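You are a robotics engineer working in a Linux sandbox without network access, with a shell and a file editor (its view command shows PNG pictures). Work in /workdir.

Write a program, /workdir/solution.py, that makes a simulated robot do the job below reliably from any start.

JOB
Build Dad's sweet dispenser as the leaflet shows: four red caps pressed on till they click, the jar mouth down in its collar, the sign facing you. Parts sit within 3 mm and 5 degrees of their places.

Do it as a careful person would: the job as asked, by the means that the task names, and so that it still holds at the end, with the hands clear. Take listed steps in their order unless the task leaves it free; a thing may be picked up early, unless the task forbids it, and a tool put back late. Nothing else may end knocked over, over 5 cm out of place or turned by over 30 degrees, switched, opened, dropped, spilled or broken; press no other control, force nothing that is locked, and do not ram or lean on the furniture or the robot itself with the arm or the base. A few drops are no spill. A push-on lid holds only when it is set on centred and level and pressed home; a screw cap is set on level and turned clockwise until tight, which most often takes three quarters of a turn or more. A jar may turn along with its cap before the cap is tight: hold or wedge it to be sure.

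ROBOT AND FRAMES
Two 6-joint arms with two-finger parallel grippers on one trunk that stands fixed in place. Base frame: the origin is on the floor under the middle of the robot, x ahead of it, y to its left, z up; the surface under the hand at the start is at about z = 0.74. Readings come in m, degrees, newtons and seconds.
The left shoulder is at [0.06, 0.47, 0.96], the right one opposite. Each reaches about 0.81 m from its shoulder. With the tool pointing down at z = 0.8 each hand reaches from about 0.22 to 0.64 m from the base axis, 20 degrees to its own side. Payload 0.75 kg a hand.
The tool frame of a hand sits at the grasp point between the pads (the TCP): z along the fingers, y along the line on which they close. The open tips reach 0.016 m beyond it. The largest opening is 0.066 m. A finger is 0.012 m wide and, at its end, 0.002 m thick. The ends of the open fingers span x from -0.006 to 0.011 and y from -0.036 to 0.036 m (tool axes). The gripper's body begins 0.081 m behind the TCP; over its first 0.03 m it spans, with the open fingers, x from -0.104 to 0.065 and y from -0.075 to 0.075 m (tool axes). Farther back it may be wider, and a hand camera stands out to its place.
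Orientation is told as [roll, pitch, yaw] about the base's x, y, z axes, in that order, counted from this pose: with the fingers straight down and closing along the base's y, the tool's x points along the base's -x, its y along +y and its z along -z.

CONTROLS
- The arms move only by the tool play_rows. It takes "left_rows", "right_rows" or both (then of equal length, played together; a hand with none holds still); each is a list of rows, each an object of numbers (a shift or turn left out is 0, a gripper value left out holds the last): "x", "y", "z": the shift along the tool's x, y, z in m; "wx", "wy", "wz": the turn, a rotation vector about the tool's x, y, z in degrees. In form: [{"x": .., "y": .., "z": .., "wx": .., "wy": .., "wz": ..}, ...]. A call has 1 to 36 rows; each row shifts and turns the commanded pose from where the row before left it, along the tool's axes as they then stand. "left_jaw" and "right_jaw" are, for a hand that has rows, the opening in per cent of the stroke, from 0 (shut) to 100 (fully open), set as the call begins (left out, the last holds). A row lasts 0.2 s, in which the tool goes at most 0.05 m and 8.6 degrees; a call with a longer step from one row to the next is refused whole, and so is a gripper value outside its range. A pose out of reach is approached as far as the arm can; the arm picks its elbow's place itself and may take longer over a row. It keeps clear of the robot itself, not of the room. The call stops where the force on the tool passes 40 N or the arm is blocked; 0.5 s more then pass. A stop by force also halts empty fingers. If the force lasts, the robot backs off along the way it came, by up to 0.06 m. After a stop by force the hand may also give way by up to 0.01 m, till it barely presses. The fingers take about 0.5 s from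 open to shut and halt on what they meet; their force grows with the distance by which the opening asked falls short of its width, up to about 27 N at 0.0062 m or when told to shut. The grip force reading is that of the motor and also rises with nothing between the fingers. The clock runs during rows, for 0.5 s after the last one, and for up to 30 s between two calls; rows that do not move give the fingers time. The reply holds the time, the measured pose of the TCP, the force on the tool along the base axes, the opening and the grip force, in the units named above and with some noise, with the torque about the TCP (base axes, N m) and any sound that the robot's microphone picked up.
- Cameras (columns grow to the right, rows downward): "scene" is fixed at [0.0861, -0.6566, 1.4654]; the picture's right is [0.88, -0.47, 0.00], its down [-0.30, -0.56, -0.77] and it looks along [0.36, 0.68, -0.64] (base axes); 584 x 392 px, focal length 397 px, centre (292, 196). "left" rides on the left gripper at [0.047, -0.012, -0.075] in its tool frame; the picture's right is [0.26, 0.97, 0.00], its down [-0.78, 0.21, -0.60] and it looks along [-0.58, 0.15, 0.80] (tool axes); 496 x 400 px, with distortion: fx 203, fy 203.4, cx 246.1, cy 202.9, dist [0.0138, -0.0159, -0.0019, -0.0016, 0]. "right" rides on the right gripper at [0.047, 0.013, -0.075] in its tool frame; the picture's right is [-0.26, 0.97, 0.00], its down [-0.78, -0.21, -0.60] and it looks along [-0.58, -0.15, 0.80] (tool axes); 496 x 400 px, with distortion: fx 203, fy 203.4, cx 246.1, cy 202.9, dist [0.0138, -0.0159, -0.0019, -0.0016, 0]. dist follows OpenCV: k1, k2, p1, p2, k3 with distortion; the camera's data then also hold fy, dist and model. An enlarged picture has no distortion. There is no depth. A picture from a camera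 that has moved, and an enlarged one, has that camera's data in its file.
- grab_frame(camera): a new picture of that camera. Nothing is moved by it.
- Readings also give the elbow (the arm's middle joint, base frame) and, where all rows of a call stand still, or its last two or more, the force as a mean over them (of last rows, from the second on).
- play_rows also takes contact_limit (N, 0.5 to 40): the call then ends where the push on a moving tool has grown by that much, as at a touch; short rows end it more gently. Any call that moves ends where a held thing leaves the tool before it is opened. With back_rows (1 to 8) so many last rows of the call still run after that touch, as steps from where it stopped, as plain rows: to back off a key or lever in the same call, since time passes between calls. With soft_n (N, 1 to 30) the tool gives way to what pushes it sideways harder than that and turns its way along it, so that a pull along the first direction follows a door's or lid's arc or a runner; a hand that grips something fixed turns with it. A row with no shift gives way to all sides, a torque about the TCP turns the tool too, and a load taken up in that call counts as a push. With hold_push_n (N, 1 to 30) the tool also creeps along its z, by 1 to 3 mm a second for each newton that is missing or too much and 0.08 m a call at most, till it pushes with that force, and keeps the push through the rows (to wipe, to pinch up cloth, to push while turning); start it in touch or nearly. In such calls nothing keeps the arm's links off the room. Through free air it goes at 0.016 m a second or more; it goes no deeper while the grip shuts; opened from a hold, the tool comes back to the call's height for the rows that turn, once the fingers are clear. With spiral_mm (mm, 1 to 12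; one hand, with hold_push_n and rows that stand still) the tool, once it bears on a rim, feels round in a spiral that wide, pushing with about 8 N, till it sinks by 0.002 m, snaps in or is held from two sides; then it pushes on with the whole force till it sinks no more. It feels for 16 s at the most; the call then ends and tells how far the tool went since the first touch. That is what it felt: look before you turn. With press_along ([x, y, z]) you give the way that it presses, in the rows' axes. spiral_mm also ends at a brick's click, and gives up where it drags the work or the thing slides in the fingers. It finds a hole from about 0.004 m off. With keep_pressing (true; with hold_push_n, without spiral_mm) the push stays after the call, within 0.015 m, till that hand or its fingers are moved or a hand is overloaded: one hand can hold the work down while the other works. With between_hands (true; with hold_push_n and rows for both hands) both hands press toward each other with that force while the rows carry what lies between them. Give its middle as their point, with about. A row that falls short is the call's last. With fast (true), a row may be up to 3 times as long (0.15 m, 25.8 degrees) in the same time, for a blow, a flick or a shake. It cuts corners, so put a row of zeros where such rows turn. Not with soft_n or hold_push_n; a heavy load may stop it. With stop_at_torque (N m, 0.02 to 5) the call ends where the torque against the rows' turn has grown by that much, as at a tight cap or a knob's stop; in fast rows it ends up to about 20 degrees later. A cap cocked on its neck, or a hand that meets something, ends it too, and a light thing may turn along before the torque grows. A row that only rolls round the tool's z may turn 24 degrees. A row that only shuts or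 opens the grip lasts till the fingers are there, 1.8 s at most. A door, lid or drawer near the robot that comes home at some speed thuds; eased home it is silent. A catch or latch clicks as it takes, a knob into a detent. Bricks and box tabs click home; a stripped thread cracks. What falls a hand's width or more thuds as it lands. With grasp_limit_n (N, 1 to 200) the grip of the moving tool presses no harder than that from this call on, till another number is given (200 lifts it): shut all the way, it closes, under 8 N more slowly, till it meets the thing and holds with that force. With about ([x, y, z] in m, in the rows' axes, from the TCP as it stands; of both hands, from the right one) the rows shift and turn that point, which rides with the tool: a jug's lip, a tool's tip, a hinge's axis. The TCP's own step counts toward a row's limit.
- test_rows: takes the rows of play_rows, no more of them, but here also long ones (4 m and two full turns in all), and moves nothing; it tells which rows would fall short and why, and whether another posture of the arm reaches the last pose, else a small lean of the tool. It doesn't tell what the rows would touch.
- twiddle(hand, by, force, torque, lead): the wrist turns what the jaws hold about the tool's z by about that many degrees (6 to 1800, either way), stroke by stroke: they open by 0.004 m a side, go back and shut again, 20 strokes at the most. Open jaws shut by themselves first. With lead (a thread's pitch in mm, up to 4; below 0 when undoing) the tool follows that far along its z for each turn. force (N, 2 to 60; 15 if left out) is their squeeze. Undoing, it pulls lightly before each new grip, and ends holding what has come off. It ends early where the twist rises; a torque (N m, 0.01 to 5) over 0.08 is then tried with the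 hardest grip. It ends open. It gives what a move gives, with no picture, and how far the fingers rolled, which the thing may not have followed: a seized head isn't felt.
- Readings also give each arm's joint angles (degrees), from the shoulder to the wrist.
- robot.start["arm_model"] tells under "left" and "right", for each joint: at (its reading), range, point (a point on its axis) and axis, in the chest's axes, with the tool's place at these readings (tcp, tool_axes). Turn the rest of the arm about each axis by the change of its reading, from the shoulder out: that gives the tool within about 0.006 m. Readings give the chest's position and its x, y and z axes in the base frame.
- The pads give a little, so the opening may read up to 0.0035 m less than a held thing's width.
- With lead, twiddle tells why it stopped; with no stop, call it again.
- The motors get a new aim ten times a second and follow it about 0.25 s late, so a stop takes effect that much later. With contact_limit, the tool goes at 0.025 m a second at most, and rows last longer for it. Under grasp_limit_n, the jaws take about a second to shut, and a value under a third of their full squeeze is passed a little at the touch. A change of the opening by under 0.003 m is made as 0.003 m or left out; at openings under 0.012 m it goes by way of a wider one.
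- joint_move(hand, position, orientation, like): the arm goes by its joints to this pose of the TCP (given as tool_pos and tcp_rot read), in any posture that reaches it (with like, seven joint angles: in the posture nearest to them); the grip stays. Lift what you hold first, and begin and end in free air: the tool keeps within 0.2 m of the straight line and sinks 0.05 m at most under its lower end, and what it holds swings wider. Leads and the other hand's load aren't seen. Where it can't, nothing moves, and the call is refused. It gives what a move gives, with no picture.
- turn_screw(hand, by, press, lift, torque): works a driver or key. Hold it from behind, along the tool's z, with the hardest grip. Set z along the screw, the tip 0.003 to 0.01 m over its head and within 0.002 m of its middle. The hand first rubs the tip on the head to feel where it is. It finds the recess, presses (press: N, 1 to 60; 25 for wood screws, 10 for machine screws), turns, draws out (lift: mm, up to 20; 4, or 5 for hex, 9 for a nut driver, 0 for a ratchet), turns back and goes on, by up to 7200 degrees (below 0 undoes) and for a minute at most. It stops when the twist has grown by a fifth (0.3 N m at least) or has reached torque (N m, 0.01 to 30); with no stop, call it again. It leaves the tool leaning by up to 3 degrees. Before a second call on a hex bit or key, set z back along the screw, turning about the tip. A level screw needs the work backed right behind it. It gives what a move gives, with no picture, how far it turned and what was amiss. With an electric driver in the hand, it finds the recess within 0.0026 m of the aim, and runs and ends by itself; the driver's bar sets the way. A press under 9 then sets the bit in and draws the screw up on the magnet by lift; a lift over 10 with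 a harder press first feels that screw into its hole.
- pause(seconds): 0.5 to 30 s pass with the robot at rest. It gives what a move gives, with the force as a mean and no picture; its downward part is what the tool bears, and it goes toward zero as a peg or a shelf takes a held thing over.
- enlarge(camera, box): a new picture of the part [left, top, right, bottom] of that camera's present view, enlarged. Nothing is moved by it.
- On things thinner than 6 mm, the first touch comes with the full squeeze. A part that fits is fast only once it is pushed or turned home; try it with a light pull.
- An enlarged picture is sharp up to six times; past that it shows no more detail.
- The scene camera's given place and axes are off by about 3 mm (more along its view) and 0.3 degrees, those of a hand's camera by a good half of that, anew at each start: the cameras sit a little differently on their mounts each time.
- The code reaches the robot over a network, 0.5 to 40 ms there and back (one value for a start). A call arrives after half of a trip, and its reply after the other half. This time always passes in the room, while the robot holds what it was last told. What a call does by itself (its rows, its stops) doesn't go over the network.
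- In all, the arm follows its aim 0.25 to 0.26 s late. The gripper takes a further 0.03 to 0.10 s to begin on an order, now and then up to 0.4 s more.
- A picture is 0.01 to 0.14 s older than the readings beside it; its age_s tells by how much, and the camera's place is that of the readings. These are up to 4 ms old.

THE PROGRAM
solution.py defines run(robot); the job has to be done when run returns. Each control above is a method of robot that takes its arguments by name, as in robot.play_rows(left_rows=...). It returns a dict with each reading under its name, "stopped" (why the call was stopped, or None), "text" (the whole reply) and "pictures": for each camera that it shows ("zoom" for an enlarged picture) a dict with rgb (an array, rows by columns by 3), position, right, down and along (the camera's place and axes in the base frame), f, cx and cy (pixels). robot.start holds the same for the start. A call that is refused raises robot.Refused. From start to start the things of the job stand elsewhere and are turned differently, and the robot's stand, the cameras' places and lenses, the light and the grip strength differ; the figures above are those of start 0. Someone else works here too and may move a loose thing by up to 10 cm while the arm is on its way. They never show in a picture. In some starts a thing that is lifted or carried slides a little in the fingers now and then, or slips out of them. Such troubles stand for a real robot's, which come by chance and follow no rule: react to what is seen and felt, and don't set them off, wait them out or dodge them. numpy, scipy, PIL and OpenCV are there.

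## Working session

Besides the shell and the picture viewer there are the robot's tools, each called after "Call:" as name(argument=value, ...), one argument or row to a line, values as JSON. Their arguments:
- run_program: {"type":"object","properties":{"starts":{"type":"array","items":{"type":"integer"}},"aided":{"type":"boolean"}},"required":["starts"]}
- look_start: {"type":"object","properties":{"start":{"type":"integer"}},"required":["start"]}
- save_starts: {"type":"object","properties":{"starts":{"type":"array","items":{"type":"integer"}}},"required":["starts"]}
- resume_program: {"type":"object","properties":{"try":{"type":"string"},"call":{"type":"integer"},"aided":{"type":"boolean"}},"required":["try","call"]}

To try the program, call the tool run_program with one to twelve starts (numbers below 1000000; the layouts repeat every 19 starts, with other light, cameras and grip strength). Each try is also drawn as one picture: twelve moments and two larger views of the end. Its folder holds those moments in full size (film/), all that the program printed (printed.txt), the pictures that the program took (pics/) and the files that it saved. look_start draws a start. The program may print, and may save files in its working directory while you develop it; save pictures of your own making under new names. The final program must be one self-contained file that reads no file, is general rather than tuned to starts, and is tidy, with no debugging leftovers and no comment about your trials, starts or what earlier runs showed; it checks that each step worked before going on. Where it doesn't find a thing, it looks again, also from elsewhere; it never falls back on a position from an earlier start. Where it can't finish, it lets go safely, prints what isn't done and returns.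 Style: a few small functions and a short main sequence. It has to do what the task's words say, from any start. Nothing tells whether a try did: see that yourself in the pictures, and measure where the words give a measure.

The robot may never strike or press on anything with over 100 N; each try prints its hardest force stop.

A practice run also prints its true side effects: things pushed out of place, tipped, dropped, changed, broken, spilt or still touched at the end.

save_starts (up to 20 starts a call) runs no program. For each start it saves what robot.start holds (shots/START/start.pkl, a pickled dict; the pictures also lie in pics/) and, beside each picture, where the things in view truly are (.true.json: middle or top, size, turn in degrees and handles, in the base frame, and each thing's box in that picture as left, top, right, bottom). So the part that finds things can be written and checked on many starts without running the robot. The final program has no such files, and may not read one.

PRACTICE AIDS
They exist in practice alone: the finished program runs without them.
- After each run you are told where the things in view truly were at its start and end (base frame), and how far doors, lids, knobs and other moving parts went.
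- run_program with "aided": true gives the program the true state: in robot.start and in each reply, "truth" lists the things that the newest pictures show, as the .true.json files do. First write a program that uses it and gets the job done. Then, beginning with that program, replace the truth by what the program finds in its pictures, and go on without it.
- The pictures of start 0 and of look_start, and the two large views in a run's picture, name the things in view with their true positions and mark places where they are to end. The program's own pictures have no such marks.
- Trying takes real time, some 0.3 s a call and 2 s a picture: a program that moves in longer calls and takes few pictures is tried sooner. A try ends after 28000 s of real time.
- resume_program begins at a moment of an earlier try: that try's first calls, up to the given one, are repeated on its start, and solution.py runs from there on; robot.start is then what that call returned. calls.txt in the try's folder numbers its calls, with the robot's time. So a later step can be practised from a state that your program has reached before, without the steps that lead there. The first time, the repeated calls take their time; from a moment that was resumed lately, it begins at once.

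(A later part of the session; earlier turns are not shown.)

```bash
cd /workdir; cat src/p7_job.py
```

```text
# ------------------------------------------------------------------------------------ handling

ASKEW = (3, 3, 3, 0.5, 0.5, 0.5)
SETTLED = (1.5, 1.5, 2, 2, 2, 2)
LEANING = (0.4, 0.4, 0.1, 0.2, 2, 0.3)
HOME = 2.5


def note(*words):
    pass


def draw_back(arm, distance):
    arm.slide(backed(arm.pose, distance), 25)


def reach_in(arm, tool, away):
    """Go down the tool's axis to a pose, correcting on the way; draws back if something is in the way."""
    for distance, allowed in ((max(away / 2, 16), 12), (7, 11), (0, 9), (0, 7), (0, 4.5)):
        if norm(six(inv(backed(tool, distance)) @ arm.pose)[:3]) > (1.3 if allowed > 5 else 3):
            arm.slide(backed(tool, distance), free=False)
            if (arm.pose - arm.bound_for)[2, 3] > allowed:
                draw_back(arm, away - distance + 10)
                raise Stuck("something is in the way of the %s hand" % arm.name)
            arm.learn()


def grasp(bench, arm, thing, grip, gap):
    """Look at a thing from close by, and close the fingers on it."""
    planned, tool = thing.pose, thing.pose @ grip.tool
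    away = stand_off(thing, planned, tool)
    park(bench, arm.other)
    if arm.gap < FULL_GAP - 3:
        arm.jaw(FULL_GAP)
    go_to(bench, arm, backed(tool, away))
    if not look_again(bench, arm, thing):
        raise Stuck("the %s is not where it was" % thing.name, thing)
    if norm(thing.corners - apply(planned, thing.shape.corners)).max() > 9:
        raise Stuck("the %s does not stand as planned" % thing.name)
    if gap < FULL_GAP:
        arm.jaw(gap)
    reach_in(arm, thing.pose @ grip.tool, away)
    note("grasp", thing.name, six(inv(thing.pose @ grip.tool) @ arm.pose))
    arm.jaw(0)
    note(" gap", arm.gap, grip.width, (arm.pose - arm.bound_for)[:3, 3])
    if not grip.width - PAD_GIVE < arm.gap < grip.width + 3:
        arm.jaw(gap)
        draw_back(arm, away)
        raise Stuck("the fingers missed the %s" % thing.name)


def lifted_share(bench, arm, start):
    """Look what share of the hand's lift the held part has gone along from where it stood, and allow for that."""
    part, holds, results = arm.load, (start @ inv(arm.load.local), arm.hold.pose), []
    view = arm.picture(np.vstack([part.corners, apply(start, part.shape.corners)]), 1.25)
    for share in np.linspace(1, 0, 8):
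        arm.hold.put(between(*holds, share), arm)
        if results and (results[0][0] > 0.75 or part.corners[:, 2].max() < apply(arm.pose, TIP)[2]):
            break
        results.append((fit([view], [part], in_hand(arm), bench.known()) - 0.15 * (share < 1), share))
    score, share = max(results)
    note(" lifted", part.name, np.array([r[0] for r in results]) * 10, share)
    share = share if score > 0.45 else 1
    arm.hold.put(between(*holds, share), arm)
    return share


def pick(bench, arm, part, grip):
    """Take a part and lift it out of where it stands; if it stays behind, let go of it again."""
    part.grips_tried.append(grip.tool)
    grasp(bench, arm, part, grip, min(FULL_GAP, grip.width + 16))
    start, parent = part.pose, part.parent
    along_pads = six(pose(-PAD) @ inv(arm.pose) @ part.pose @ grip.tool @ pose(PAD)) * [1, 0, 1, 0, 1, 0]
    arm.hold.local, part.local, part.parent = pose(PAD) @ from_six(along_pads), pose(-PAD) @ inv(grip.tool), arm.hold
    arm.load, arm.grip, arm.sounds, arm.goal = part, grip, [], arm.told_joints
    arm.slide(raised(arm.pose, 35), 8)
    if lifted_share(bench, arm, start) < 0.2:
        release(bench, arm, start, parent)
        raise Stuck("the %s has not come up with the hand" % part.name)


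def hidden_by(covers, eye, points, grow=-0.1):
    """Which of the points lie behind one of these (shape, pose) as seen from the eye."""
    return np.any([shape.hides(apply(inv(P), eye), apply(inv(P), points), grow) for shape, P in covers], axis=0)


def depth_cue(part, T, eye, sight, covers, hand):
    """How many mm of a part's outline at T show from the eye in such a way that they tell its depth along a line of sight."""
    ids = part.shape.outline(apply(inv(T), eye))
    points = apply(T, part.shape.points[ids])
    normals = np.cross(part.shape.along[ids] @ T[:3, :3].T, points - eye)
    shown = ~(hidden_by(covers, eye, points) | hidden_by(hand, eye, points, 2.5))
    return shown @ (part.shape.length[ids] * (normals @ unit(sight) / (norm(normals) + 1e-9)) ** 2)


def post_watcher(bench, arm, seat):
    """Bring the other hand to a new place from which it sees the held part go into a seat, across the pads if it can."""
    part, watcher, tool = arm.load, arm.other, seat.handover @ inv(arm.carried)
    points = apply(raised(seat.pose, seat.depth + 4), part.shape.points[part.shape.points[:, 2].argsort()[::3]])
    foot, weights = points[:len(points) // 4].mean(0), np.linspace(1, 0.2, len(points))
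    ways = (tool, backed(tool, 90), raised(tool, seat.depth - seat.glide + HOVER), arm.pose)
    busy = bench.standing() + [shape for T in ways for shape in arm.body(arm.solve(T), FULL_GAP)]
    covers = [(t.shape, t.pose) for t in bench.known() if not t.kind.clear and t is not part]
    hand_over, hand_down = [arm.body(arm.solve(T), arm.gap) for T in (ways[2], raised(tool, 2))]
    options, own_sight = [], foot - (tool @ arm.eye)[:3, 3]
    for distance, lean, sideways in itertools.product((240, 300, 380), (25, 40, 55), span(45, 15)):
        T = lookout(watcher, foot, distance, lean, sideways, 0)
        if watcher.room(T) > 5:
            eye = (T @ watcher.eye)[:3, 3]
            hidden = np.average(hidden_by(covers + hand_over, eye, points), weights=weights)
            cue = depth_cue(part, raised(seat.handover, 2), eye, own_sight, covers, hand_down) * (240 / distance) ** 2
            crossing = (np.sin(np.radians(angle(foot - eye, own_sight))) + abs(unit(foot - eye) @ tool[:3, 1])) / 2
            stale = watcher.watching and angle(foot - eye, foot - (watcher.pose @ watcher.eye)[:3, 3]) < 30
            options.append((hidden + 2 * max(0, 1 - cue / 15) - crossing + distance / 1000 + stale, T))
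    for _, T in sorted(options, key=lambda option: option[0]):
        if clearance(watcher.body(watcher.solve(T), watcher.gap), busy) >= 30:
            travel(bench, watcher, T)
            watcher.watching = True
            return


def look_at_seat(bench, arm, part, seat):
    """Pictures of a part and its seat from this hand and from its watcher, aligned with what bears the seat."""
    around = apply(seat.pose, part.shape.corners + 15 * np.sign(part.shape.corners) * [1, 1, 0])
    own, *others = [hand.picture(np.vstack([part.corners, around]), 1.25) for hand in (arm, arm.other) if hand is arm or hand.watching]
    seen = align(bench, own, seat.parent, seat.parent, AT_REST)
    others = [view for view in others if align(bench, view, seat.parent, view, ASKEW)]
    if not seen and not others:
        raise Stuck("the %s is not where it was" % seat.parent.name, seat.parent)
    return [own] + others


def in_hand(arm):
    """How freely a held part may have moved: along the pads rather than across them, and a sheet most of all."""
    return {arm.hold: (3, 0.5, 3, 0.15, 3, 0.15) if arm.load.kind in SHEETS else (3, 1, 3, 1, 3, 1)}


def find_in_hand(bench, arm, views):
    """Fit the held part; if that is poor, search between the pads and along the line of sight. False if it is not seen."""
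    part, before = arm.load, arm.hold.local
    results = [(fit(views, [part], in_hand(arm), bench.known()), arm.hold.local)]
    if results[0][0] < 0.8:
        turns = [arm.pose @ before @ pose(turn=Y * turn) @ part.local for turn in span(24, 3)]
        shifts = grid(13, 1.3)[:, [0, 2, 1]] @ arm.pose[:3, :3].T
        starts = [T for view in views for T in rank_poses(view, part, turns, shifts, spread_for(view, part.middle, 1.3), 3)]
        starts += [pose(depth * unit(part.middle - views[0].pose[:3, 3])) @ part.pose for depth in (-6, -3, 3, 6)]
        for T in starts:
            arm.hold.put(T @ inv(part.local), arm)
            results.append((fit(views, [part], in_hand(arm), bench.known()) - 0.08, arm.hold.local))
    score, arm.hold.local = max([(0.35, before)] + results, key=lambda result: result[0])
    note("  in hand", np.array([r[0] for r in results]) * 10, six(inv(before) @ arm.hold.local))
    return score > 0.35


def rise(part, seat):
    """How far the highest corner of a part is over its place in a seat."""
    return (part.corners - apply(seat.pose, part.shape.corners))[:, 2].max()


def watch(bench, arm, seat):
    """Refine the poses of the held part and of its seat from pictures; gives the part's rise."""
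    part = arm.load
    before = arm.hold.local  # note
    views = look_at_seat(bench, arm, part, seat)
    if not find_in_hand(bench, arm, views):
        raise Stuck("the %s is not seen in the hand" % part.name)
    hosts = [t for t in bench.riding(seat.parent) if t.kind is seat.host]
    loose = {**in_hand(arm), seat.parent: NEARLY, **{view: NEARLY[:5] + (0.3,) for view in views[1:]}}
    fit(views, [part] + hosts, loose, bench.known())
    note(" watch", len(views), agreement([Edges(v, part, bench.known()) for v in views]) * 10, six(inv(before) @ arm.hold.local), "at", six(inv(seat.pose) @ part.pose), "rise", rise(part, seat))
    return rise(part, seat)


def splay(bench, arm, part, seat):
    """Look by how much the tops of the boards are too far apart for a sheet; an edge beside its groove adds to that."""
    if part.kind not in SHEETS or seat.host is not BOARD:
        return 0.0
    views, results = look_at_seat(bench, arm, part, seat), []
    things = [t for t in bench.riding(bench.base) if not t.kind.clear]
    boards = [t for t in things if t.kind is BOARD]
    upright, askew = {node: node.local for node in boards + views}, dict.fromkeys(views, ASKEW)
    for lean in (0, 1.5, 3):
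        for board in boards:
            board.local = board.local @ pose(turn=-Y * lean)
        fit(views, things, askew, bench.known(), WIDE[2:])
        score = fit(views, things, {**askew, **dict.fromkeys(boards, LEANING)}, bench.known(), WIDE[3:])
        results.append((score - lean / 100, sum(abs(apply(t.local, Z * 112)[0]) - abs(t.seat[0, 3]) for t in boards)))
        for node, local in upright.items():
            node.local = local
    note(" splay", np.ravel(results * np.array([10, 1])))
    return max(results)[1]


def lower(arm, target, height, free=True):
    """Bring the held part to a height over a pose."""
    arm.slide(raised(target, height) @ inv(arm.carried), 8, free)
    note("  lower %.1f" % height, six(inv(target) @ arm.load.pose))


def sweeps(arm, wide):
    """A pattern of shifts, one a row: fast along the line on which the fingers close, and slowly across it."""
    rows = int(6 * np.ceil(1.4 * wide)) or 2
    k, closing = np.arange(1, rows + 1), unit(arm.pose[:2, 1])
    return wide * (np.outer(np.sin(k * np.pi / 3), closing) + np.outer(0.7 * np.sin(2 * np.pi * k / rows), closing[::-1] * [-1, 1]))


def let_down(arm, target, rim, end, widest=3.0):
    """Let the held part down to a height over a pose, keeping it in line, and most slowly at the rim of its seat.

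    Where it stalls it is pressed lightly and swept about, ever wider, till it sinks or that is given up.
    """
    part, aimed, slack = arm.load, np.inf, 11.0
    for _ in range(40):
        miss = np.r_[(target - part.pose)[:3, 3], six(target @ inv(part.pose))[3:]]
        height, inside = -miss[2], -miss[2] < rim - 3
        taken_up = np.clip(height - aimed, 0, slack) if height > rim + 1.5 else 0
        aimed, slack = min(aimed + taken_up, height), slack - taken_up
        pressed = height - aimed
        note("  creep %.1f" % aimed, six(inv(target) @ part.pose))
        if height < end or arm.clicked or pressed > (10 if inside and height > HOME else 4):
            return
        drop = np.clip(max((aimed - rim - 1) / 2, min(rim - height - 1, (aimed - end) / 2, 6 - pressed)), 0.8, 5)
        wide = min((pressed + 0.5) / (1 + inside), widest) if pressed > 0.7 and height > HOME else 0
        step = np.r_[0.7 * miss[:2], -drop, np.clip(0.5 * miss[3:5], -0.3, 0.3), 0.7 * miss[5]]
        arm.creep(apply(part.pose, Z * part.shape.corners[:, 2].min()), step, sweeps(arm, wide), inside and height > 8)
        aimed -= drop


def press_till_click(arm, point, most):
    """Push a point of the tool straight down, harder and harder, till a cap clicks or the tool slips past it."""
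    aim = start = arm.pose
    try:
        for force in range(4, most, 3):
            if arm.clicked or (start - arm.pose)[2, 3] > 8:
                break
            arm.press(aim, apply(arm.pose, point), -force * Z)
            aim = pose(0.5 * (start - arm.pose)[:3, 3] * [1, 1, 0]) @ aim
            note("  press", force, (arm.pose - start)[:3, 3], arm.reply[arm.name + "_contact_force"])
    except Stuck as trouble:
        print(trouble)
    arm.relax()


def press_home(bench, arm, seat):
    """Press the held cap on, lightly at first; False if it stays silent and a look from a new place shows it off its peg."""
    for most in (8, 17):
        press_till_click(arm, arm.carried[:3, 3], most)
        if arm.clicked or not arm.holds:
            break
        post_watcher(bench, arm, seat)
        watch(bench, arm, seat)
        off = six(inv(seat.pose) @ arm.load.pose)
        if norm(off[:3]) > 4 or norm(off[3:5]) > 12:
            return False
    return True


def tamp(bench, arm, cap, seat):
    """Press a cap home with the shut fingertips, where it was too tight for the grip on its sides."""
    for _ in range(3):
        inspect(bench, arm, cap, seat)
        tip = TIP + X * np.clip(-25 * arm.pose[2, 0], -4, 4)
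        tool = pose(apply(cap.pose, 16 * Z) - apply(arm.pose, tip)) @ arm.pose
        arm.jaw(0)
        for height in (16, 9, 5, 3):
            arm.slide(raised(tool, height), 8)
        arm.slide(raised(tool, -1), 8, False)
        press_till_click(arm, tip, 36)
        arm.slide(raised(arm.pose, 25))
        arm.jaw(FULL_GAP)
        if arm.clicked:
            return
    if not arm.sounds:
        cap.put(cap.pose)
        raise Stuck("the %s does not click" % cap.name)


def lowest(bench, arm, seat):
    """The least height over a seat to which the hand can bring its part without meeting anything."""
    for height in np.arange(1, 9 if arm.load.kind is DISH else 4) + seat.glide:
        tool = raised(seat.pose, height) @ inv(arm.carried)
        if arm.room(tool) > 0 and clearance(arm.body(arm.solve(tool), arm.gap), bench.standing()) > 0:
            return height


def insert(bench, arm, seat):
    """Line the held part up over a seat and let it in; a cap is pressed on.

    Where it stays on the rim it is lifted and tried again, a little further to the side to which it has tipped.
    The sinking arm drifts ahead, so the jar, which has much play, is aimed a millimetre short within its collar.
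    """
    part, rim, aside = arm.load, seat.depth, np.zeros(3)
    travel(bench, arm, way_out(bench, arm, raised(seat.pose, rim + HOVER) @ inv(arm.carried)))
    for attempt in range(6):
        if attempt % 2 == 0:
            post_watcher(bench, arm, seat)
            watch(bench, arm, seat)
        lower(arm, seat.pose, rim + 12, attempt == 0)
        seat.most_splay = splay(bench, arm, part, seat) + WEDGED
        watch(bench, arm, seat)
        end = lowest(bench, arm, seat)
        note("  lowest", end)
        if end is None:
            break
        let_down(arm, pose(aside) @ seat.pose, rim, max(rim - 3.5, end), 2.5 + attempt / 2)
        if arm.clicked or watch(bench, arm, seat) < max(rim - 1, end + 3):
            let_down(arm, pose(-X * (part.kind is JAR)) @ seat.pose, rim, end)
            down = arm.clicked or watch(bench, arm, seat) < end + 3 + 0.3 * seat.glide
            if down and splay(bench, arm, part, seat) < seat.most_splay and (part.kind is not CAP or press_home(bench, arm, seat)):
                return
        if angle(part.pose[:3, 2], Z) > 2.5:
            aside = 0.7 * aside + 0.8 * unit(part.pose[:3, 2] * [1, 1, 0])
        arm.relax()
        arm.slide(raised(arm.pose, max(rim + 3 - rise(part, seat), 4)), 8, False)
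    lower(arm, seat.pose, rim + HOVER, False)
    raise Stuck("the %s does not go in" % part.name)


def set_down(bench, arm, target):
    """Put the held part down on a free spot and let go."""
    part = arm.load
    go_to(bench, arm, raised(target, HOVER) @ inv(arm.carried))
    find_in_hand(bench, arm, [arm.picture(part.corners, 1.4)])
    lower(arm, target, 12)
    let_down(arm, target, 0, -4, 0)
    release(bench, arm, bench.upright(part))


def release(bench, arm, T, parent=None):
    """Let go of the part, which comes to rest at T, opening as wide as there is room for, and draw back."""
    part, gaps = arm.load, np.minimum(arm.grip.width + np.array([23, 17, 12, 7.5]), FULL_GAP)
    arm.relax()
    arm.jaw(next((gap for gap in gaps if clearance(fingers(raised(arm.pose, 4), gap), bench.standing()) > 2.5), gaps[-1]))
    part.put(T, parent)
    arm.load, arm.goal = None, arm.told_joints
    draw_back(arm, stand_off(part, T, arm.pose))
    arm.jaw(FULL_GAP)


def inspect(bench, arm, part, seat):
    """Look whether a part that was let go of sits right down in its seat; if not, it counts as loose again."""
    part.put(seat.pose)
    if splay(bench, arm, part, seat) > seat.most_splay:
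        raise Stuck("the %s forces the side boards apart" % part.name)
    views, results = look_at_seat(bench, arm, part, seat), []
    may_lean = part.kind is SIGN and seat.parent is bench.base
    for height in np.arange(0, seat.depth + 6, 3.0):
        for lean in (0, -2.5, 2.5, -5, 5) if may_lean and height == 0 else (0,):
            part.put(raised(seat.pose, height) @ pose(turn=X * lean))
            results.append((fit(views, [part], {part: SETTLED}, bench.known()) - 0.08 * (height > 0), part.pose))
        if height == 0 and max(score for score, _ in results) > 0.8:
            break
    score, T = max(results, key=lambda result: result[0])
    off = six(inv(seat.pose) @ T)
    note("inspect", part.name, np.array([r[0] for r in results]) * 10, off)
    part.put(T)
    if score < 0.5 - 0.15 * part.kind.clear:
        raise Stuck("the %s is not in its place" % part.name, part)
    if norm(off[:3]) > 3 or norm(off[3:5]) > 5 or abs(off[5]) > 4:
        raise Stuck("the %s does not sit right" % part.name)
    note("  top", apply(inv(seat.pose) @ T, 2 * part.shape.middle)[1])
    if may_lean and abs(apply(inv(seat.pose) @ T, 2 * part.shape.middle)[1]) > 2.4:
        raise Stuck("the %s leans in its slot" % part.name)
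    part.put(seat.pose, seat.parent)


def move_part(bench, part, regrip):
    """Take a part to its seat, or to a spot from which another grip takes it there, or else make room for that."""
    bench.level_base()
    move = plan_move(bench, part, regrip) or plan_aslant(bench, part) or plan_room(bench, part)
    part, arm, seat = move.part, move.arm, move.seat
    note("plan", part.name, move.arm.name, bool(seat and seat.parent is bench.base), "%.1f" % move.cost, six(move.grip.tool))
    if arm.load is None:
        pick(bench, arm, part, move.grip)
    park(bench, arm.other)
    if seat is None:
        return set_down(bench, arm, move.target)
    try:
        insert(bench, arm, seat)
    except Stuck:
        if arm.holds or norm((part.pose - seat.pose)[:2, 3]) > 8:
            raise
        print("The %s has slipped out over its place." % part.name)
    release(bench, arm, seat.pose, seat.parent)
    if not arm.clicked:
        (tamp if part.kind is CAP else inspect)(bench, arm, part, seat)


def install(bench, part):
    """Move a part till it is in its seat; one that is still in a hand from a failed try is gripped anew.

    A base that has been moved while it is still bare is brought back first.
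    """
    if part.local is None:
        search(bench, part)
    if bench.loose() == bench.parts:
        bring_base(bench)
    for moves in range(5):
        if part in bench.loose():
            move_part(bench, part, moves == 0)
    if part in bench.loose():
        raise Stuck("the %s does not get to its place" % part.name)


def review(bench):
    """Look the dispenser over from both sides; the parts that do not show in their places count as lost."""
    views, corners = [], np.vstack([t.corners for t in bench.riding(bench.base)])
    for arm, sideways in itertools.product(bench.arms, (0, 35)):
        park(bench, arm.other)
        if go_and_see(bench, arm, bench.base.middle + 70 * Z, 300, 35, sideways * arm.side):
            view = arm.picture(corners)
            views += [view] if align(bench, view, bench.base, view, ASKEW) else []
    for part in bench.parts:
        edges = [Edges(view, part, bench.known()) for view in views]
        scores = [agreement([e]) for e in edges if e.shown > 0.3]
        note("review", part.name, np.array(scores) * 10, np.array([e.shown for e in edges]) * 10)
        if len(scores) > 1 and max(scores) < 0.35:
            part.local, part.parent = None, None


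# ------------------------------------------------------------------------------------ the base


def plan_drag(bench, target):
    """The move that takes the base as far as may be towards a pose. Only the land between the mortises turns it."""
    base = bench.base
    for share in (1, 0.7, 0.4, 0.2):
        end, best = between(base.pose, target, share), Move(np.inf)
        grips = [g for g in all_grips(base) if g.width > 20 or abs(yaw_of(inv(base.pose) @ end)) < 4]
        for arm in (a for a in bench.arms if a.load is None):
            smooth = [g for g in grips if all(strain(arm, [between(base.pose, end, s) @ g.tool for s in (a, a + 0.34)]) < np.inf
                                              for a in (0, 0.33, 0.66))]
            for grip in smooth:
                grip.rank = 0 if grip.width > 20 else 10
            move = best_move([arm], Station(bench, base, [base.pose], 0, 12), Station(bench, base, [end], 0, 12), smooth, best.cost)
            best = move if move.arm else best
        if best.arm:
            return best
    raise Stuck("the base is out of reach")


def drag(bench, move):
    """Grip the base and slide it to a pose in short steps; the command runs ahead by as much as the arm trails."""
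    arm, base, gap, turns = move.arm, bench.base, move.grip.width + 12, move.grip.width > 20
    grasp(bench, arm, base, move.grip, gap)
    start, command = base.pose, arm.pose
    count = int(max(norm((move.target - start)[:2, 3]) / 20, abs(yaw_of(inv(start) @ move.target)) / 12)) + 1
    for k in range(1, count + 6):
        before, way = arm.pose, between(start, move.target, min(k / count, 1))
        miss, turn = (way - base.pose)[:3, 3] * [1, 1, 0], turns * yaw_of(inv(base.pose) @ way)
        if k > count and norm(miss) < 5 and abs(turn) < 2.5:
            break
        about = base.pose[:3, 3] + (command - arm.pose)[:3, 3]
        command = pose(about + 0.8 * miss, Z * 0.8 * turn) @ pose(-about) @ command
        if norm((command - arm.pose)[:3, 3]) > 100 or arm.room(command) < -6:
            break
        arm.slide(command, 8, False)
        guess = arm.pose @ inv(before) @ base.pose
        base.put(flat(*guess[:2, 3], base.pose[2, 3], yaw_of(guess)))
        seen = k % 2 or look_again(bench, arm, base, 21)
        note(" drag", seen, six(base.pose), miss, turn, (arm.pose - command)[:3, 3], arm.gap)
        if not seen:
            break
    arm.relax()
    arm.jaw(gap)
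    arm.goal = arm.told_joints
    draw_back(arm, 60)
    arm.jaw(FULL_GAP)
    if not look_again(bench, arm, base, 21):
        raise Stuck("the base is not where it was", base)


def bring_base(bench):
    """Slide the base to the front of the mat, where both hands reach it, with its front to the robot."""
    for _ in range(8):
        goal, middle = base_goal(bench)
        (x, y), turn = bench.base.pose[:2, 3], wrap(yaw_of(goal) - yaw_of(bench.base.pose))
        if norm(goal[:2, 3] - (x, y)) < 14 and abs(turn) < 5:
            return
        if abs(turn) > 20:
            centred = abs(y - middle) < 8 and x < goal[0, 3] + 40
            goal = flat(goal[0, 3] + 10, middle, goal[2, 3], yaw_of(bench.base.pose) + centred * np.clip(turn, -100, 100))
        move = plan_drag(bench, goal)
        note("plan drag", move.arm.name, move.cost, move.grip.width, six(move.grip.tool), six(move.target))
        drag(bench, move)
    raise Stuck("the base does not get to its place")
```

```bash
cd /workdir; cat src/p5_plan.py
```

```text
# ------------------------------------------------------------------------------------ getting about

ROOMY = 18.0


class Bench:
    """The robot's arms and everything that stands before them."""

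    def __init__(self, robot):
        self.arms = [Arm(robot, "left"), Arm(robot, "right")]
        self.arms[0].other, self.arms[1].other = self.arms[::-1]
        self.base, self.parts = Thing("base", BASE), leaflet_parts()
        self.trays = [Thing("woodwork tray", WOODWORK_TRAY), Thing("fittings tray", FITTINGS_TRAY)]

    def tray_of(self, part):
        return self.trays[part.kind not in WOODWORK]

    def known(self):
        return [t for t in [self.base] + self.trays + self.parts if t.local is not None]

    def riding(self, root):
        """The base or a tray, and the parts that sit in it."""
        return [t for t in self.known() if root in t.chain()]

    def loose(self):
        """The parts that are not yet in the dispenser."""
        return [part for part in self.parts if part.parent is not self.base]

    def standing(self, but=()):
        """Shapes and poses of the things that no hand holds."""
        return [(t.shape, t.pose) for t in self.known() if t not in but and all(t is not a.load for a in self.arms)]

    def floor(self, points):
        """The height of the surface under each point."""
        heights = np.full(len(points), TABLE)
        for thing, half, top in [(t, (146, 141), TRAY_FLOOR) for t in self.trays] + [(self.base, (100, 85), BASE_THICK)]:
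            if thing.local is not None:
                heights[(np.abs(apply(inv(thing.pose), points)[:, :2]) < half).all(1)] = TABLE + top
        return heights

    def upright(self, part):
        """The pose in which a part would stand right under where it is."""
        height = self.floor(part.pose[None, :3, 3])[0] - part.shape.corners[:, 2].min()
        return flat(*part.pose[:2, 3], height, yaw_of(part.pose))

    def seats(self, part):
        """A part's place in the dispenser, in each turn that will do."""
        kind = part.kind
        return [Seat(part.seat @ pose(turn=Z * twin), self.base, kind.depth, HOSTS.get(kind, BASE)) for twin in kind.twins]

    def slots(self, part):
        """The places in a tray's rack that fit a part."""
        tray, yaws = self.tray_of(part), (0, 180) if part.kind is BOARD else (0,)
        return [Seat(flat(*slot, yaw), tray, RACK_DEPTH, tray.kind) for slot in RACK_SLOTS.get(part.kind, []) for yaw in yaws]

    def settle(self, thing):
        """Count a part as being in a slot or in its seat if it stands there; a cap is only home once it has clicked."""
        seats = self.seats(thing) if thing in self.parts and thing.kind is not CAP else []
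        for seat, reach in [(slot, 7) for slot in self.slots(thing)] + [(seat, 3) for seat in seats]:
            off = six(inv(seat.pose) @ thing.pose)
            if norm(off[:3]) < reach and norm(off[3:]) < 8:
                thing.put(seat.pose, seat.parent)

    def level_base(self):
        """Forget the slight tilt and height by which close looks make up for the errors of one posture."""
        self.base.put(flat(*self.base.pose[:2, 3], TABLE + BASE_THICK, yaw_of(self.base.pose)))


def clearance(moving, standing, enough=30.0):
    """The least distance between two lists of (shape, pose), and of the first from the table."""
    least = min([enough] + [apply(A, a.corners)[:, 2].min() - TABLE for a, A in moving])
    for (a, A), (b, B) in itertools.product(moving, standing):
        if least > 0 and norm(apply(A, a.middle) - apply(B, b.middle)) - a.radius - b.radius < least:
            T = inv(A) @ B
            for one, points in ((a, apply(T, b.points)), (b, apply(inv(T), a.points))):
                points = points[norm(points - one.middle) < one.radius + least]
                least = min(least, one.distance(points).min()) if len(points) else least
    return least


def swept(arm, joints):
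    """The arm's body and its load at these joint angles."""
    load = [(arm.load.shape, arm.tool_at(joints) @ arm.carried)] if arm.load else []
    return arm.body(joints, arm.gap) + load


def path_is_clear(arm, path, standing, margin):
    for a, b in zip(path, path[1:]):
        count = int(np.abs(b - a) @ [10, 10, 8, 4, 4, 2] / 30) + 1
        if any(clearance(swept(arm, a + (b - a) * k / count), standing, margin) < margin for k in range(1, count + 1)):
            return False
    return True


def obstacles(bench, arm):
    return bench.standing() + swept(arm.other, arm.other.joints)


def way_out(bench, arm, T):
    """The pose, on a straight line from a tight place, at which the arm and its load have room."""
    standing = obstacles(bench, arm)
    sides = [pose(turn=Z * yaw)[:3, :3] @ unit(Z + 0.5 * X) for yaw in range(0, 360, 45)]
    best = (clearance(swept(arm, arm.solve(T)), standing, ROOMY), T)
    ways, least = [Z, -T[:3, 2]] + sides, 0.8 * best[0] - 0.3
    if best[0] < 0.5:
        ways, least = ways[:1 if arm.load else 2], -np.inf
    ways = [(0.0, way) for way in ways]
    for distance in range(8, 150, 8):
        if best[0] >= ROOMY:
            break
        poses = [(total, way, pose(distance * way) @ T) for total, way in ways]
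        tried = [(clearance(swept(arm, arm.solve(P)), standing, ROOMY), total, way, P) for total, way, P in poses if arm.room(P) > 1]
        tried = sorted((t for t in tried if t[0] > least), key=lambda t: -t[0] - t[1])[:3]
        ways = [(total + room, way) for room, total, way, _ in tried]
        best = max([best] + [(room, P) for room, _, _, P in tried], key=lambda b: b[0])
    return best[1]


def travel(bench, arm, T):
    """Go to a roomy tool pose by the lowest way that keeps clear of everything, if need be drawn back at both ends."""
    ends, standing = [way_out(bench, arm, arm.pose), T], obstacles(bench, arm)
    start, end = [arm.solve(E) for E in ends]
    margin = max(min(clearance(swept(arm, q), standing, ROOMY) for q in (start, end)) - 2, 2)
    for needed, back, height in itertools.product((margin, margin / 2), (0, 60, 120), (0, 30, 60, 100, 150, 200, 260)):
        outer = [backed(E, back) for E in ends]
        level = min(E[2, 3] for E in outer) + height
        vias = outer[:bool(back)] + [raised(E, level - E[2, 3]) for E in outer if level > E[2, 3]] + outer[1:1 + bool(back)]
        path = [start] + [np.clip(arm.solve(via), JOINT_LOW, JOINT_HIGH) for via in vias] + [end]
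        if path_is_clear(arm, path, standing, needed):
            return arm.follow(path, 25 if arm.load else 40)
    raise Stuck("no clear way for the %s arm" % arm.name)


def go_to(bench, arm, T):
    """Go to a tool pose, the last stretch in a straight line if it is a tight place."""
    outside = way_out(bench, arm, T)
    travel(bench, arm, outside)
    if outside is not T:
        arm.slide(T)


def park(bench, arm):
    T = flat(270, 430 * arm.side, 1120) @ DOWN
    if norm(arm.pose[:3, 3] - T[:3, 3]) > 30:
        travel(bench, arm, T)


def lookout(arm, point, distance, lean, sideways, roll):
    """The tool pose whose camera sees a point past the fingers, leaning towards the shoulder and sideways."""
    away = point - arm.shoulder[:3, 3]
    T = flat(*point, np.degrees(np.arctan2(away[1], away[0]))) @ pose(turn=(sideways, -lean, 0)) @ DOWN
    return T @ pose((0, 0, -distance), Z * roll) @ pose(turn=Y * 16) @ pose(-arm.eye[:3, 3])


def go_and_see(bench, arm, point, distance, lean=15, sideways=0, roll=0):
    """Go to the lookout with the least added lean that the arm reaches; False if there is none."""
    for more in range(0, 45, 5):
        T = lookout(arm, np.asarray(point, float), distance, lean + more, sideways, roll)
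        if arm.room(T) > 6 and clearance(arm.body(arm.solve(T), arm.gap), bench.standing()) > 25:
            travel(bench, arm, T)
            return True
    return False


# ------------------------------------------------------------------------------------ calibration

CALIBRATION_VIEWS = [(20, 0, 0), (10, 20, 70), (40, -10, 80), (15, -25, 10), (35, -20, -70), (5, 5, -85), (35, 25, -10)]


def solve_errors(bench, sightings):
    """Find both arms' errors and the base's place from camera poses seen from the base; gives the misfits."""
    def misfit(values):
        base, rows = flat(*values[:2], TABLE + BASE_THICK, values[2]), []
        for arm, told_joints, seen in sightings:
            errors = values[3:].reshape(2, -1)[bench.arms.index(arm)]
            rows.append(six(inv(arm.camera_for(told_joints, errors)) @ base @ seen) / np.repeat([0.6, 0.13], 3))
        return np.r_[np.ravel(rows), values[3:] / np.tile(Arm.ERROR_SPREAD, 2)]

    guess = np.r_[bench.base.pose[:2, 3], yaw_of(bench.base.pose), bench.arms[0].errors, bench.arms[1].errors]
    values = least_squares(misfit, guess, loss="soft_l1", f_scale=2.0, max_nfev=25).x
    bench.base.put(flat(*values[:2], TABLE + BASE_THICK, values[2]))
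    for arm, errors in zip(bench.arms, values[3:].reshape(2, -1)):
        arm.set_errors(errors)
    return np.abs(misfit(values)[:6 * len(sightings)]).reshape(-1, 6).max(1)


def spot_base(bench, arm):
    """Find the base from high up, before the arm's errors are known."""
    base, top = bench.base, TABLE + BASE_THICK
    for x, y, roll in ((490, -20, 0), (490, -20, 60), (490, -120, -50), (490, 80, 20)):
        if go_and_see(bench, arm, (x, y, top), 400, 20, 0, roll):
            view = arm.picture(box(240, 240, 0) + (x, y, top), 1.0)
            turns = [flat(x, y, top, yaw) for yaw in range(0, 360, 6)]
            if best_fit(view, base, rank_poses(view, base, turns, grid(210, 6), 4, 8), (20, 20, 15, 4, 4, 5)) > 0.7:
                return solve_errors(bench, [(arm, view.told_joints, inv(base.pose) @ view.pose)])
            base.local = None
    raise Stuck("the base is not to be seen")


def sight_base(bench, arm, reach):
    """A list with the camera's pose as seen from the base, or an empty one."""
    base, expected = bench.base, bench.base.pose
    view = arm.picture(base.corners, 1.1 + reach / 100)
    turns = [expected @ pose(turn=Z * yaw) for yaw in span(reach / 6, 2.5)]
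    score = best_fit(view, base, rank_poses(view, base, turns, grid(reach, 2.5), 3, 3), (20, 20, 20, 5, 5, 5))
    score = min(score, fit([view], [base], {base: (20, 20, 20, 5, 5, 5)}))
    seen = inv(base.pose) @ view.pose
    base.put(expected)
    return [(arm, view.told_joints, seen)] if score > 0.75 else []


def calibrate(bench):
    """Look at the base from several sides with each hand, and work out the errors of the arms' readings."""
    bench.base.local = None
    for arm in bench.arms:
        park(bench, arm)
        arm.set_errors(np.zeros(18))
    spot_base(bench, bench.arms[0])
    sightings = []
    for arm in bench.arms:
        count = 0
        for k, (lean, sideways, roll) in enumerate(CALIBRATION_VIEWS * 2):
            if count < 7 and go_and_see(bench, arm, bench.base.middle, 270 + 4 * k, lean, sideways, roll):
                sightings += sight_base(bench, arm, 50 if count < 2 else 20)
                misfits = solve_errors(bench, sightings) if sightings else []
                if count > 3 and max(misfits) > 4:
                    del sightings[np.argmax(misfits)]
                count = sum(s[0] is arm for s in sightings)
        if count < 5:
            raise Stuck("the %s arm could not be calibrated" % arm.name)
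        park(bench, arm)
    note("calibrated", solve_errors(bench, sightings))
    if np.sort(solve_errors(bench, sightings))[-2] > 4:
        raise Stuck("the pictures of the base do not agree")


# ------------------------------------------------------------------------------------ finding things

STANDING = (6, 6, 0.4, 0.4, 0.4, 6)
NEARLY = (1.5, 1.5, 1, 0.3, 0.3, 1)
AT_REST = (2, 2, 1.5, 0.3, 0.3, 0.5)
WIDE = (18, 13, 10, 7, 5, 3, 2, 1.5, 1.2)
SURE, LIKELY = 0.62, 0.66


def spread_for(view, point, step):
    """How many pixels half a step at this point makes."""
    return max(2.0, 0.6 * step * view.f / apply(inv(view.pose), point)[2])


def is_taken(bench, thing):
    """Whether a part stands where another one is known to be."""
    return thing in bench.parts and any(t is not thing and t in bench.parts and norm(t.middle - thing.middle) < 11 for t in bench.known())


def shows_most(bench, view, thing):
    return Edges(view, thing, [t for t in bench.known() if thing not in t.chain()]).shown > 0.55


def likeness(bench, views, thing):
    """How well the views bear out a thing where it stands; one view alone does not do."""
    T, scores = thing.pose, []
    for view in views:
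        if shows_most(bench, view, thing):
            score = fit([view], [thing], {thing: NEARLY}, bench.known(), (2.5, 2, 1.5, 1.2))
            scores.append(score * min(1.0, 0.5 + view.tinted(thing)))
            thing.put(T)
    return sum(scores) / max(len(scores), 1.6)


def standing_poses(bench, view, thing, centre, reach):
    """The likeliest poses of a thing that stands anywhere within reach of a point."""
    step = np.clip(thing.shape.radius / 8, 2.5, 5)
    shifts = grid(reach, step)
    if thing in bench.parts:
        shifts[:, 2] = bench.floor(shifts + centre) - TABLE
        shifts = shifts[shifts[:, 0] + centre[0] < bench.tray_of(thing).pose[0, 3] + 165]
        for other in (t for t in bench.parts if t.local is not None and t is not thing):
            shifts = shifts[norm(shifts[:, :2] + centre[:2] - other.middle[:2]) > 14]
    yaws = np.arange(0, 360 / len(thing.kind.twins), 15 if thing.kind.twins is ANY_TURN else 6)
    yaws = span(24, 3) - 90 if thing in bench.trays else yaws
    turns = [flat(*centre[:2], TABLE - thing.shape.corners[:, 2].min(), yaw) for yaw in yaws]
    return rank_poses(view, thing, turns, shifts, spread_for(view, centre, step), 3)


def guesses(bench, views, thing, centre, reach):
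    """Lists of (view, pose) to try, each with the likeness it needs: in the rack, where last seen, and anywhere."""
    if thing in bench.parts and bench.tray_of(thing).local is None:
        return
    if thing.kind in RACK_SLOTS:
        yield itertools.product(views, [slot.pose for slot in bench.slots(thing)]), LIKELY - 0.14 * thing.kind.clear
    if thing.local is not None:
        yield itertools.product(views, [thing.pose]), LIKELY
    if thing.kind not in SHEETS:
        yield [(view, T) for view in views for T in standing_poses(bench, view, thing, centre, reach)], LIKELY


def find(bench, views, thing, centre, reach):
    """Find a thing in the views of a place; False, with its pose as it was, unless they bear one out."""
    before = thing.local, thing.parent
    for tries, needed in guesses(bench, views, thing, centre, reach):
        fitted, scored = [], [(0.0, None)]
        for view, T in tries:
            thing.put(T)
            if not is_taken(bench, thing) and shows_most(bench, view, thing):
                fitted.append((fit([view], [thing], {thing: STANDING}, bench.known()), thing.pose))
        for _, T in sorted(fitted, key=lambda f: -f[0])[:4]:
            thing.put(T)
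            scored.append((likeness(bench, views, thing), T))
        score, T = max(scored, key=lambda s: s[0])
        note("  find", thing.name, "%.2f" % score, T is not None and six(T), np.array([s[0] for s in scored]) * 10)
        if score > needed:
            thing.put(T)
            bench.settle(thing)
            return True
        thing.local, thing.parent = before
    return False


def views_of(bench, arm, centre, reach):
    """Pictures of a place on the table from three sides."""
    views = []
    for sideways, roll in ((15, 35), (-15, -35), (0, 85), (0, 0), (0, -85)):
        if len(views) < 3 and go_and_see(bench, arm, centre, 150 + 1.3 * reach, 12, sideways * arm.side, roll * arm.side):
            views.append(arm.picture(rod(reach, 0, 40, centre), 1.0))
    return views


def find_at(bench, centre, reach, things):
    """Look for things round a point; gives those that are not there."""
    arm = min(bench.arms, key=lambda arm: (arm.load is not None, -arm.side * centre[1]))
    park(bench, arm.other)
    views = views_of(bench, arm, np.r_[centre[:2], TABLE], reach)
    return [thing for thing in things if not find(bench, views, thing, np.r_[centre[:2], TABLE], reach)]


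def search(bench, thing):
    """Look for a thing where it was last seen, and then all over the bench."""
    middle = np.mean([tray.pose[:3, 3] for tray in bench.trays], axis=0)
    near = (bench.tray_of(thing) if thing.local is None else thing).middle
    places = [middle + (x, y, 0) for y in (0, 200, -200, 400, -400) for x in (-80, 80)]
    for place in [near] + sorted(places, key=lambda place: norm(place - near)):
        if not find_at(bench, place, 225 if thing is bench.base else 140, [thing]):
            return
    raise Stuck("the %s is not to be found" % thing.name, thing)


def survey(bench):
    """Find the trays, the loose parts on them and the base."""
    middle = np.r_[np.mean([t.pose[:2, 3] for t in bench.known() if t not in bench.parts], axis=0), TABLE]
    taken = bench.riding(bench.base) + [arm.load for arm in bench.arms]
    for tray, kinds, side in zip(bench.trays, (WOODWORK, FITTINGS), (1, -1)):
        parts = [part for kind in kinds for part in bench.parts if part.kind is kind and part not in taken]
        for shift in ((-15, 0, 0), (-60, -50 * side, 0), (-15, 60 * side, 0)):
            find_at(bench, (middle + (-50, 290 * side, 0) if tray.local is None else tray.middle) + shift, 225, [tray] + parts)
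            parts = [part for part in parts if part.local is None]
            if tray.local is not None and not parts:
                break
        if tray.local is None:
            raise Stuck("the %s is not to be found" % tray.name)
    find_at(bench, np.mean([tray.middle for tray in bench.trays], axis=0), 225, [bench.base])


def look_again(bench, arm, thing, reach=14):
    """Refine a standing thing's pose from where the arm is; False if it is not there."""
    T, view = thing.pose, arm.picture(np.vstack([thing.corners + d for d in box(reach, reach, 0)]))
    if thing.kind.clear and thing.parent in bench.trays:
        return align(bench, view, thing.parent, thing.parent, AT_REST)
    turns = [T] if thing.kind.twins is ANY_TURN else [pose(T[:3, 3], Z * yaw) @ pose(-T[:3, 3]) @ T for yaw in span(reach, 3.5)]
    poses = [T] + rank_poses(view, thing, turns, grid(reach, 1.5), spread_for(view, thing.middle, 1.5), 2)
    score = best_fit(view, thing, poses, STANDING, bench.known())
    note("  look", thing.name, score * 10, six(inv(T) @ thing.pose))
    if score < SURE:
        thing.put(T, thing.parent)
    return score >= SURE


def align(bench, view, root, node, spreads):
    """Move a node until a view shows the base or a tray, with what sits in it, in place; False if it is not seen."""
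    results = [(SURE, node.local)]
    for blurs in (WIDE[3:], WIDE):
        if max(score for score, _ in results) < 0.85:
            node.local = results[0][1]
            things = [t for t in bench.riding(root) if not t.kind.clear]
            results.append((fit([view], things, {node: spreads}, bench.known(), blurs), node.local))
    score, node.local = max(results, key=lambda result: result[0])
    note("  align", np.array([r[0] for r in results[1:]]) * 10, six(inv(results[0][1]) @ node.local))
    return score > SURE
```

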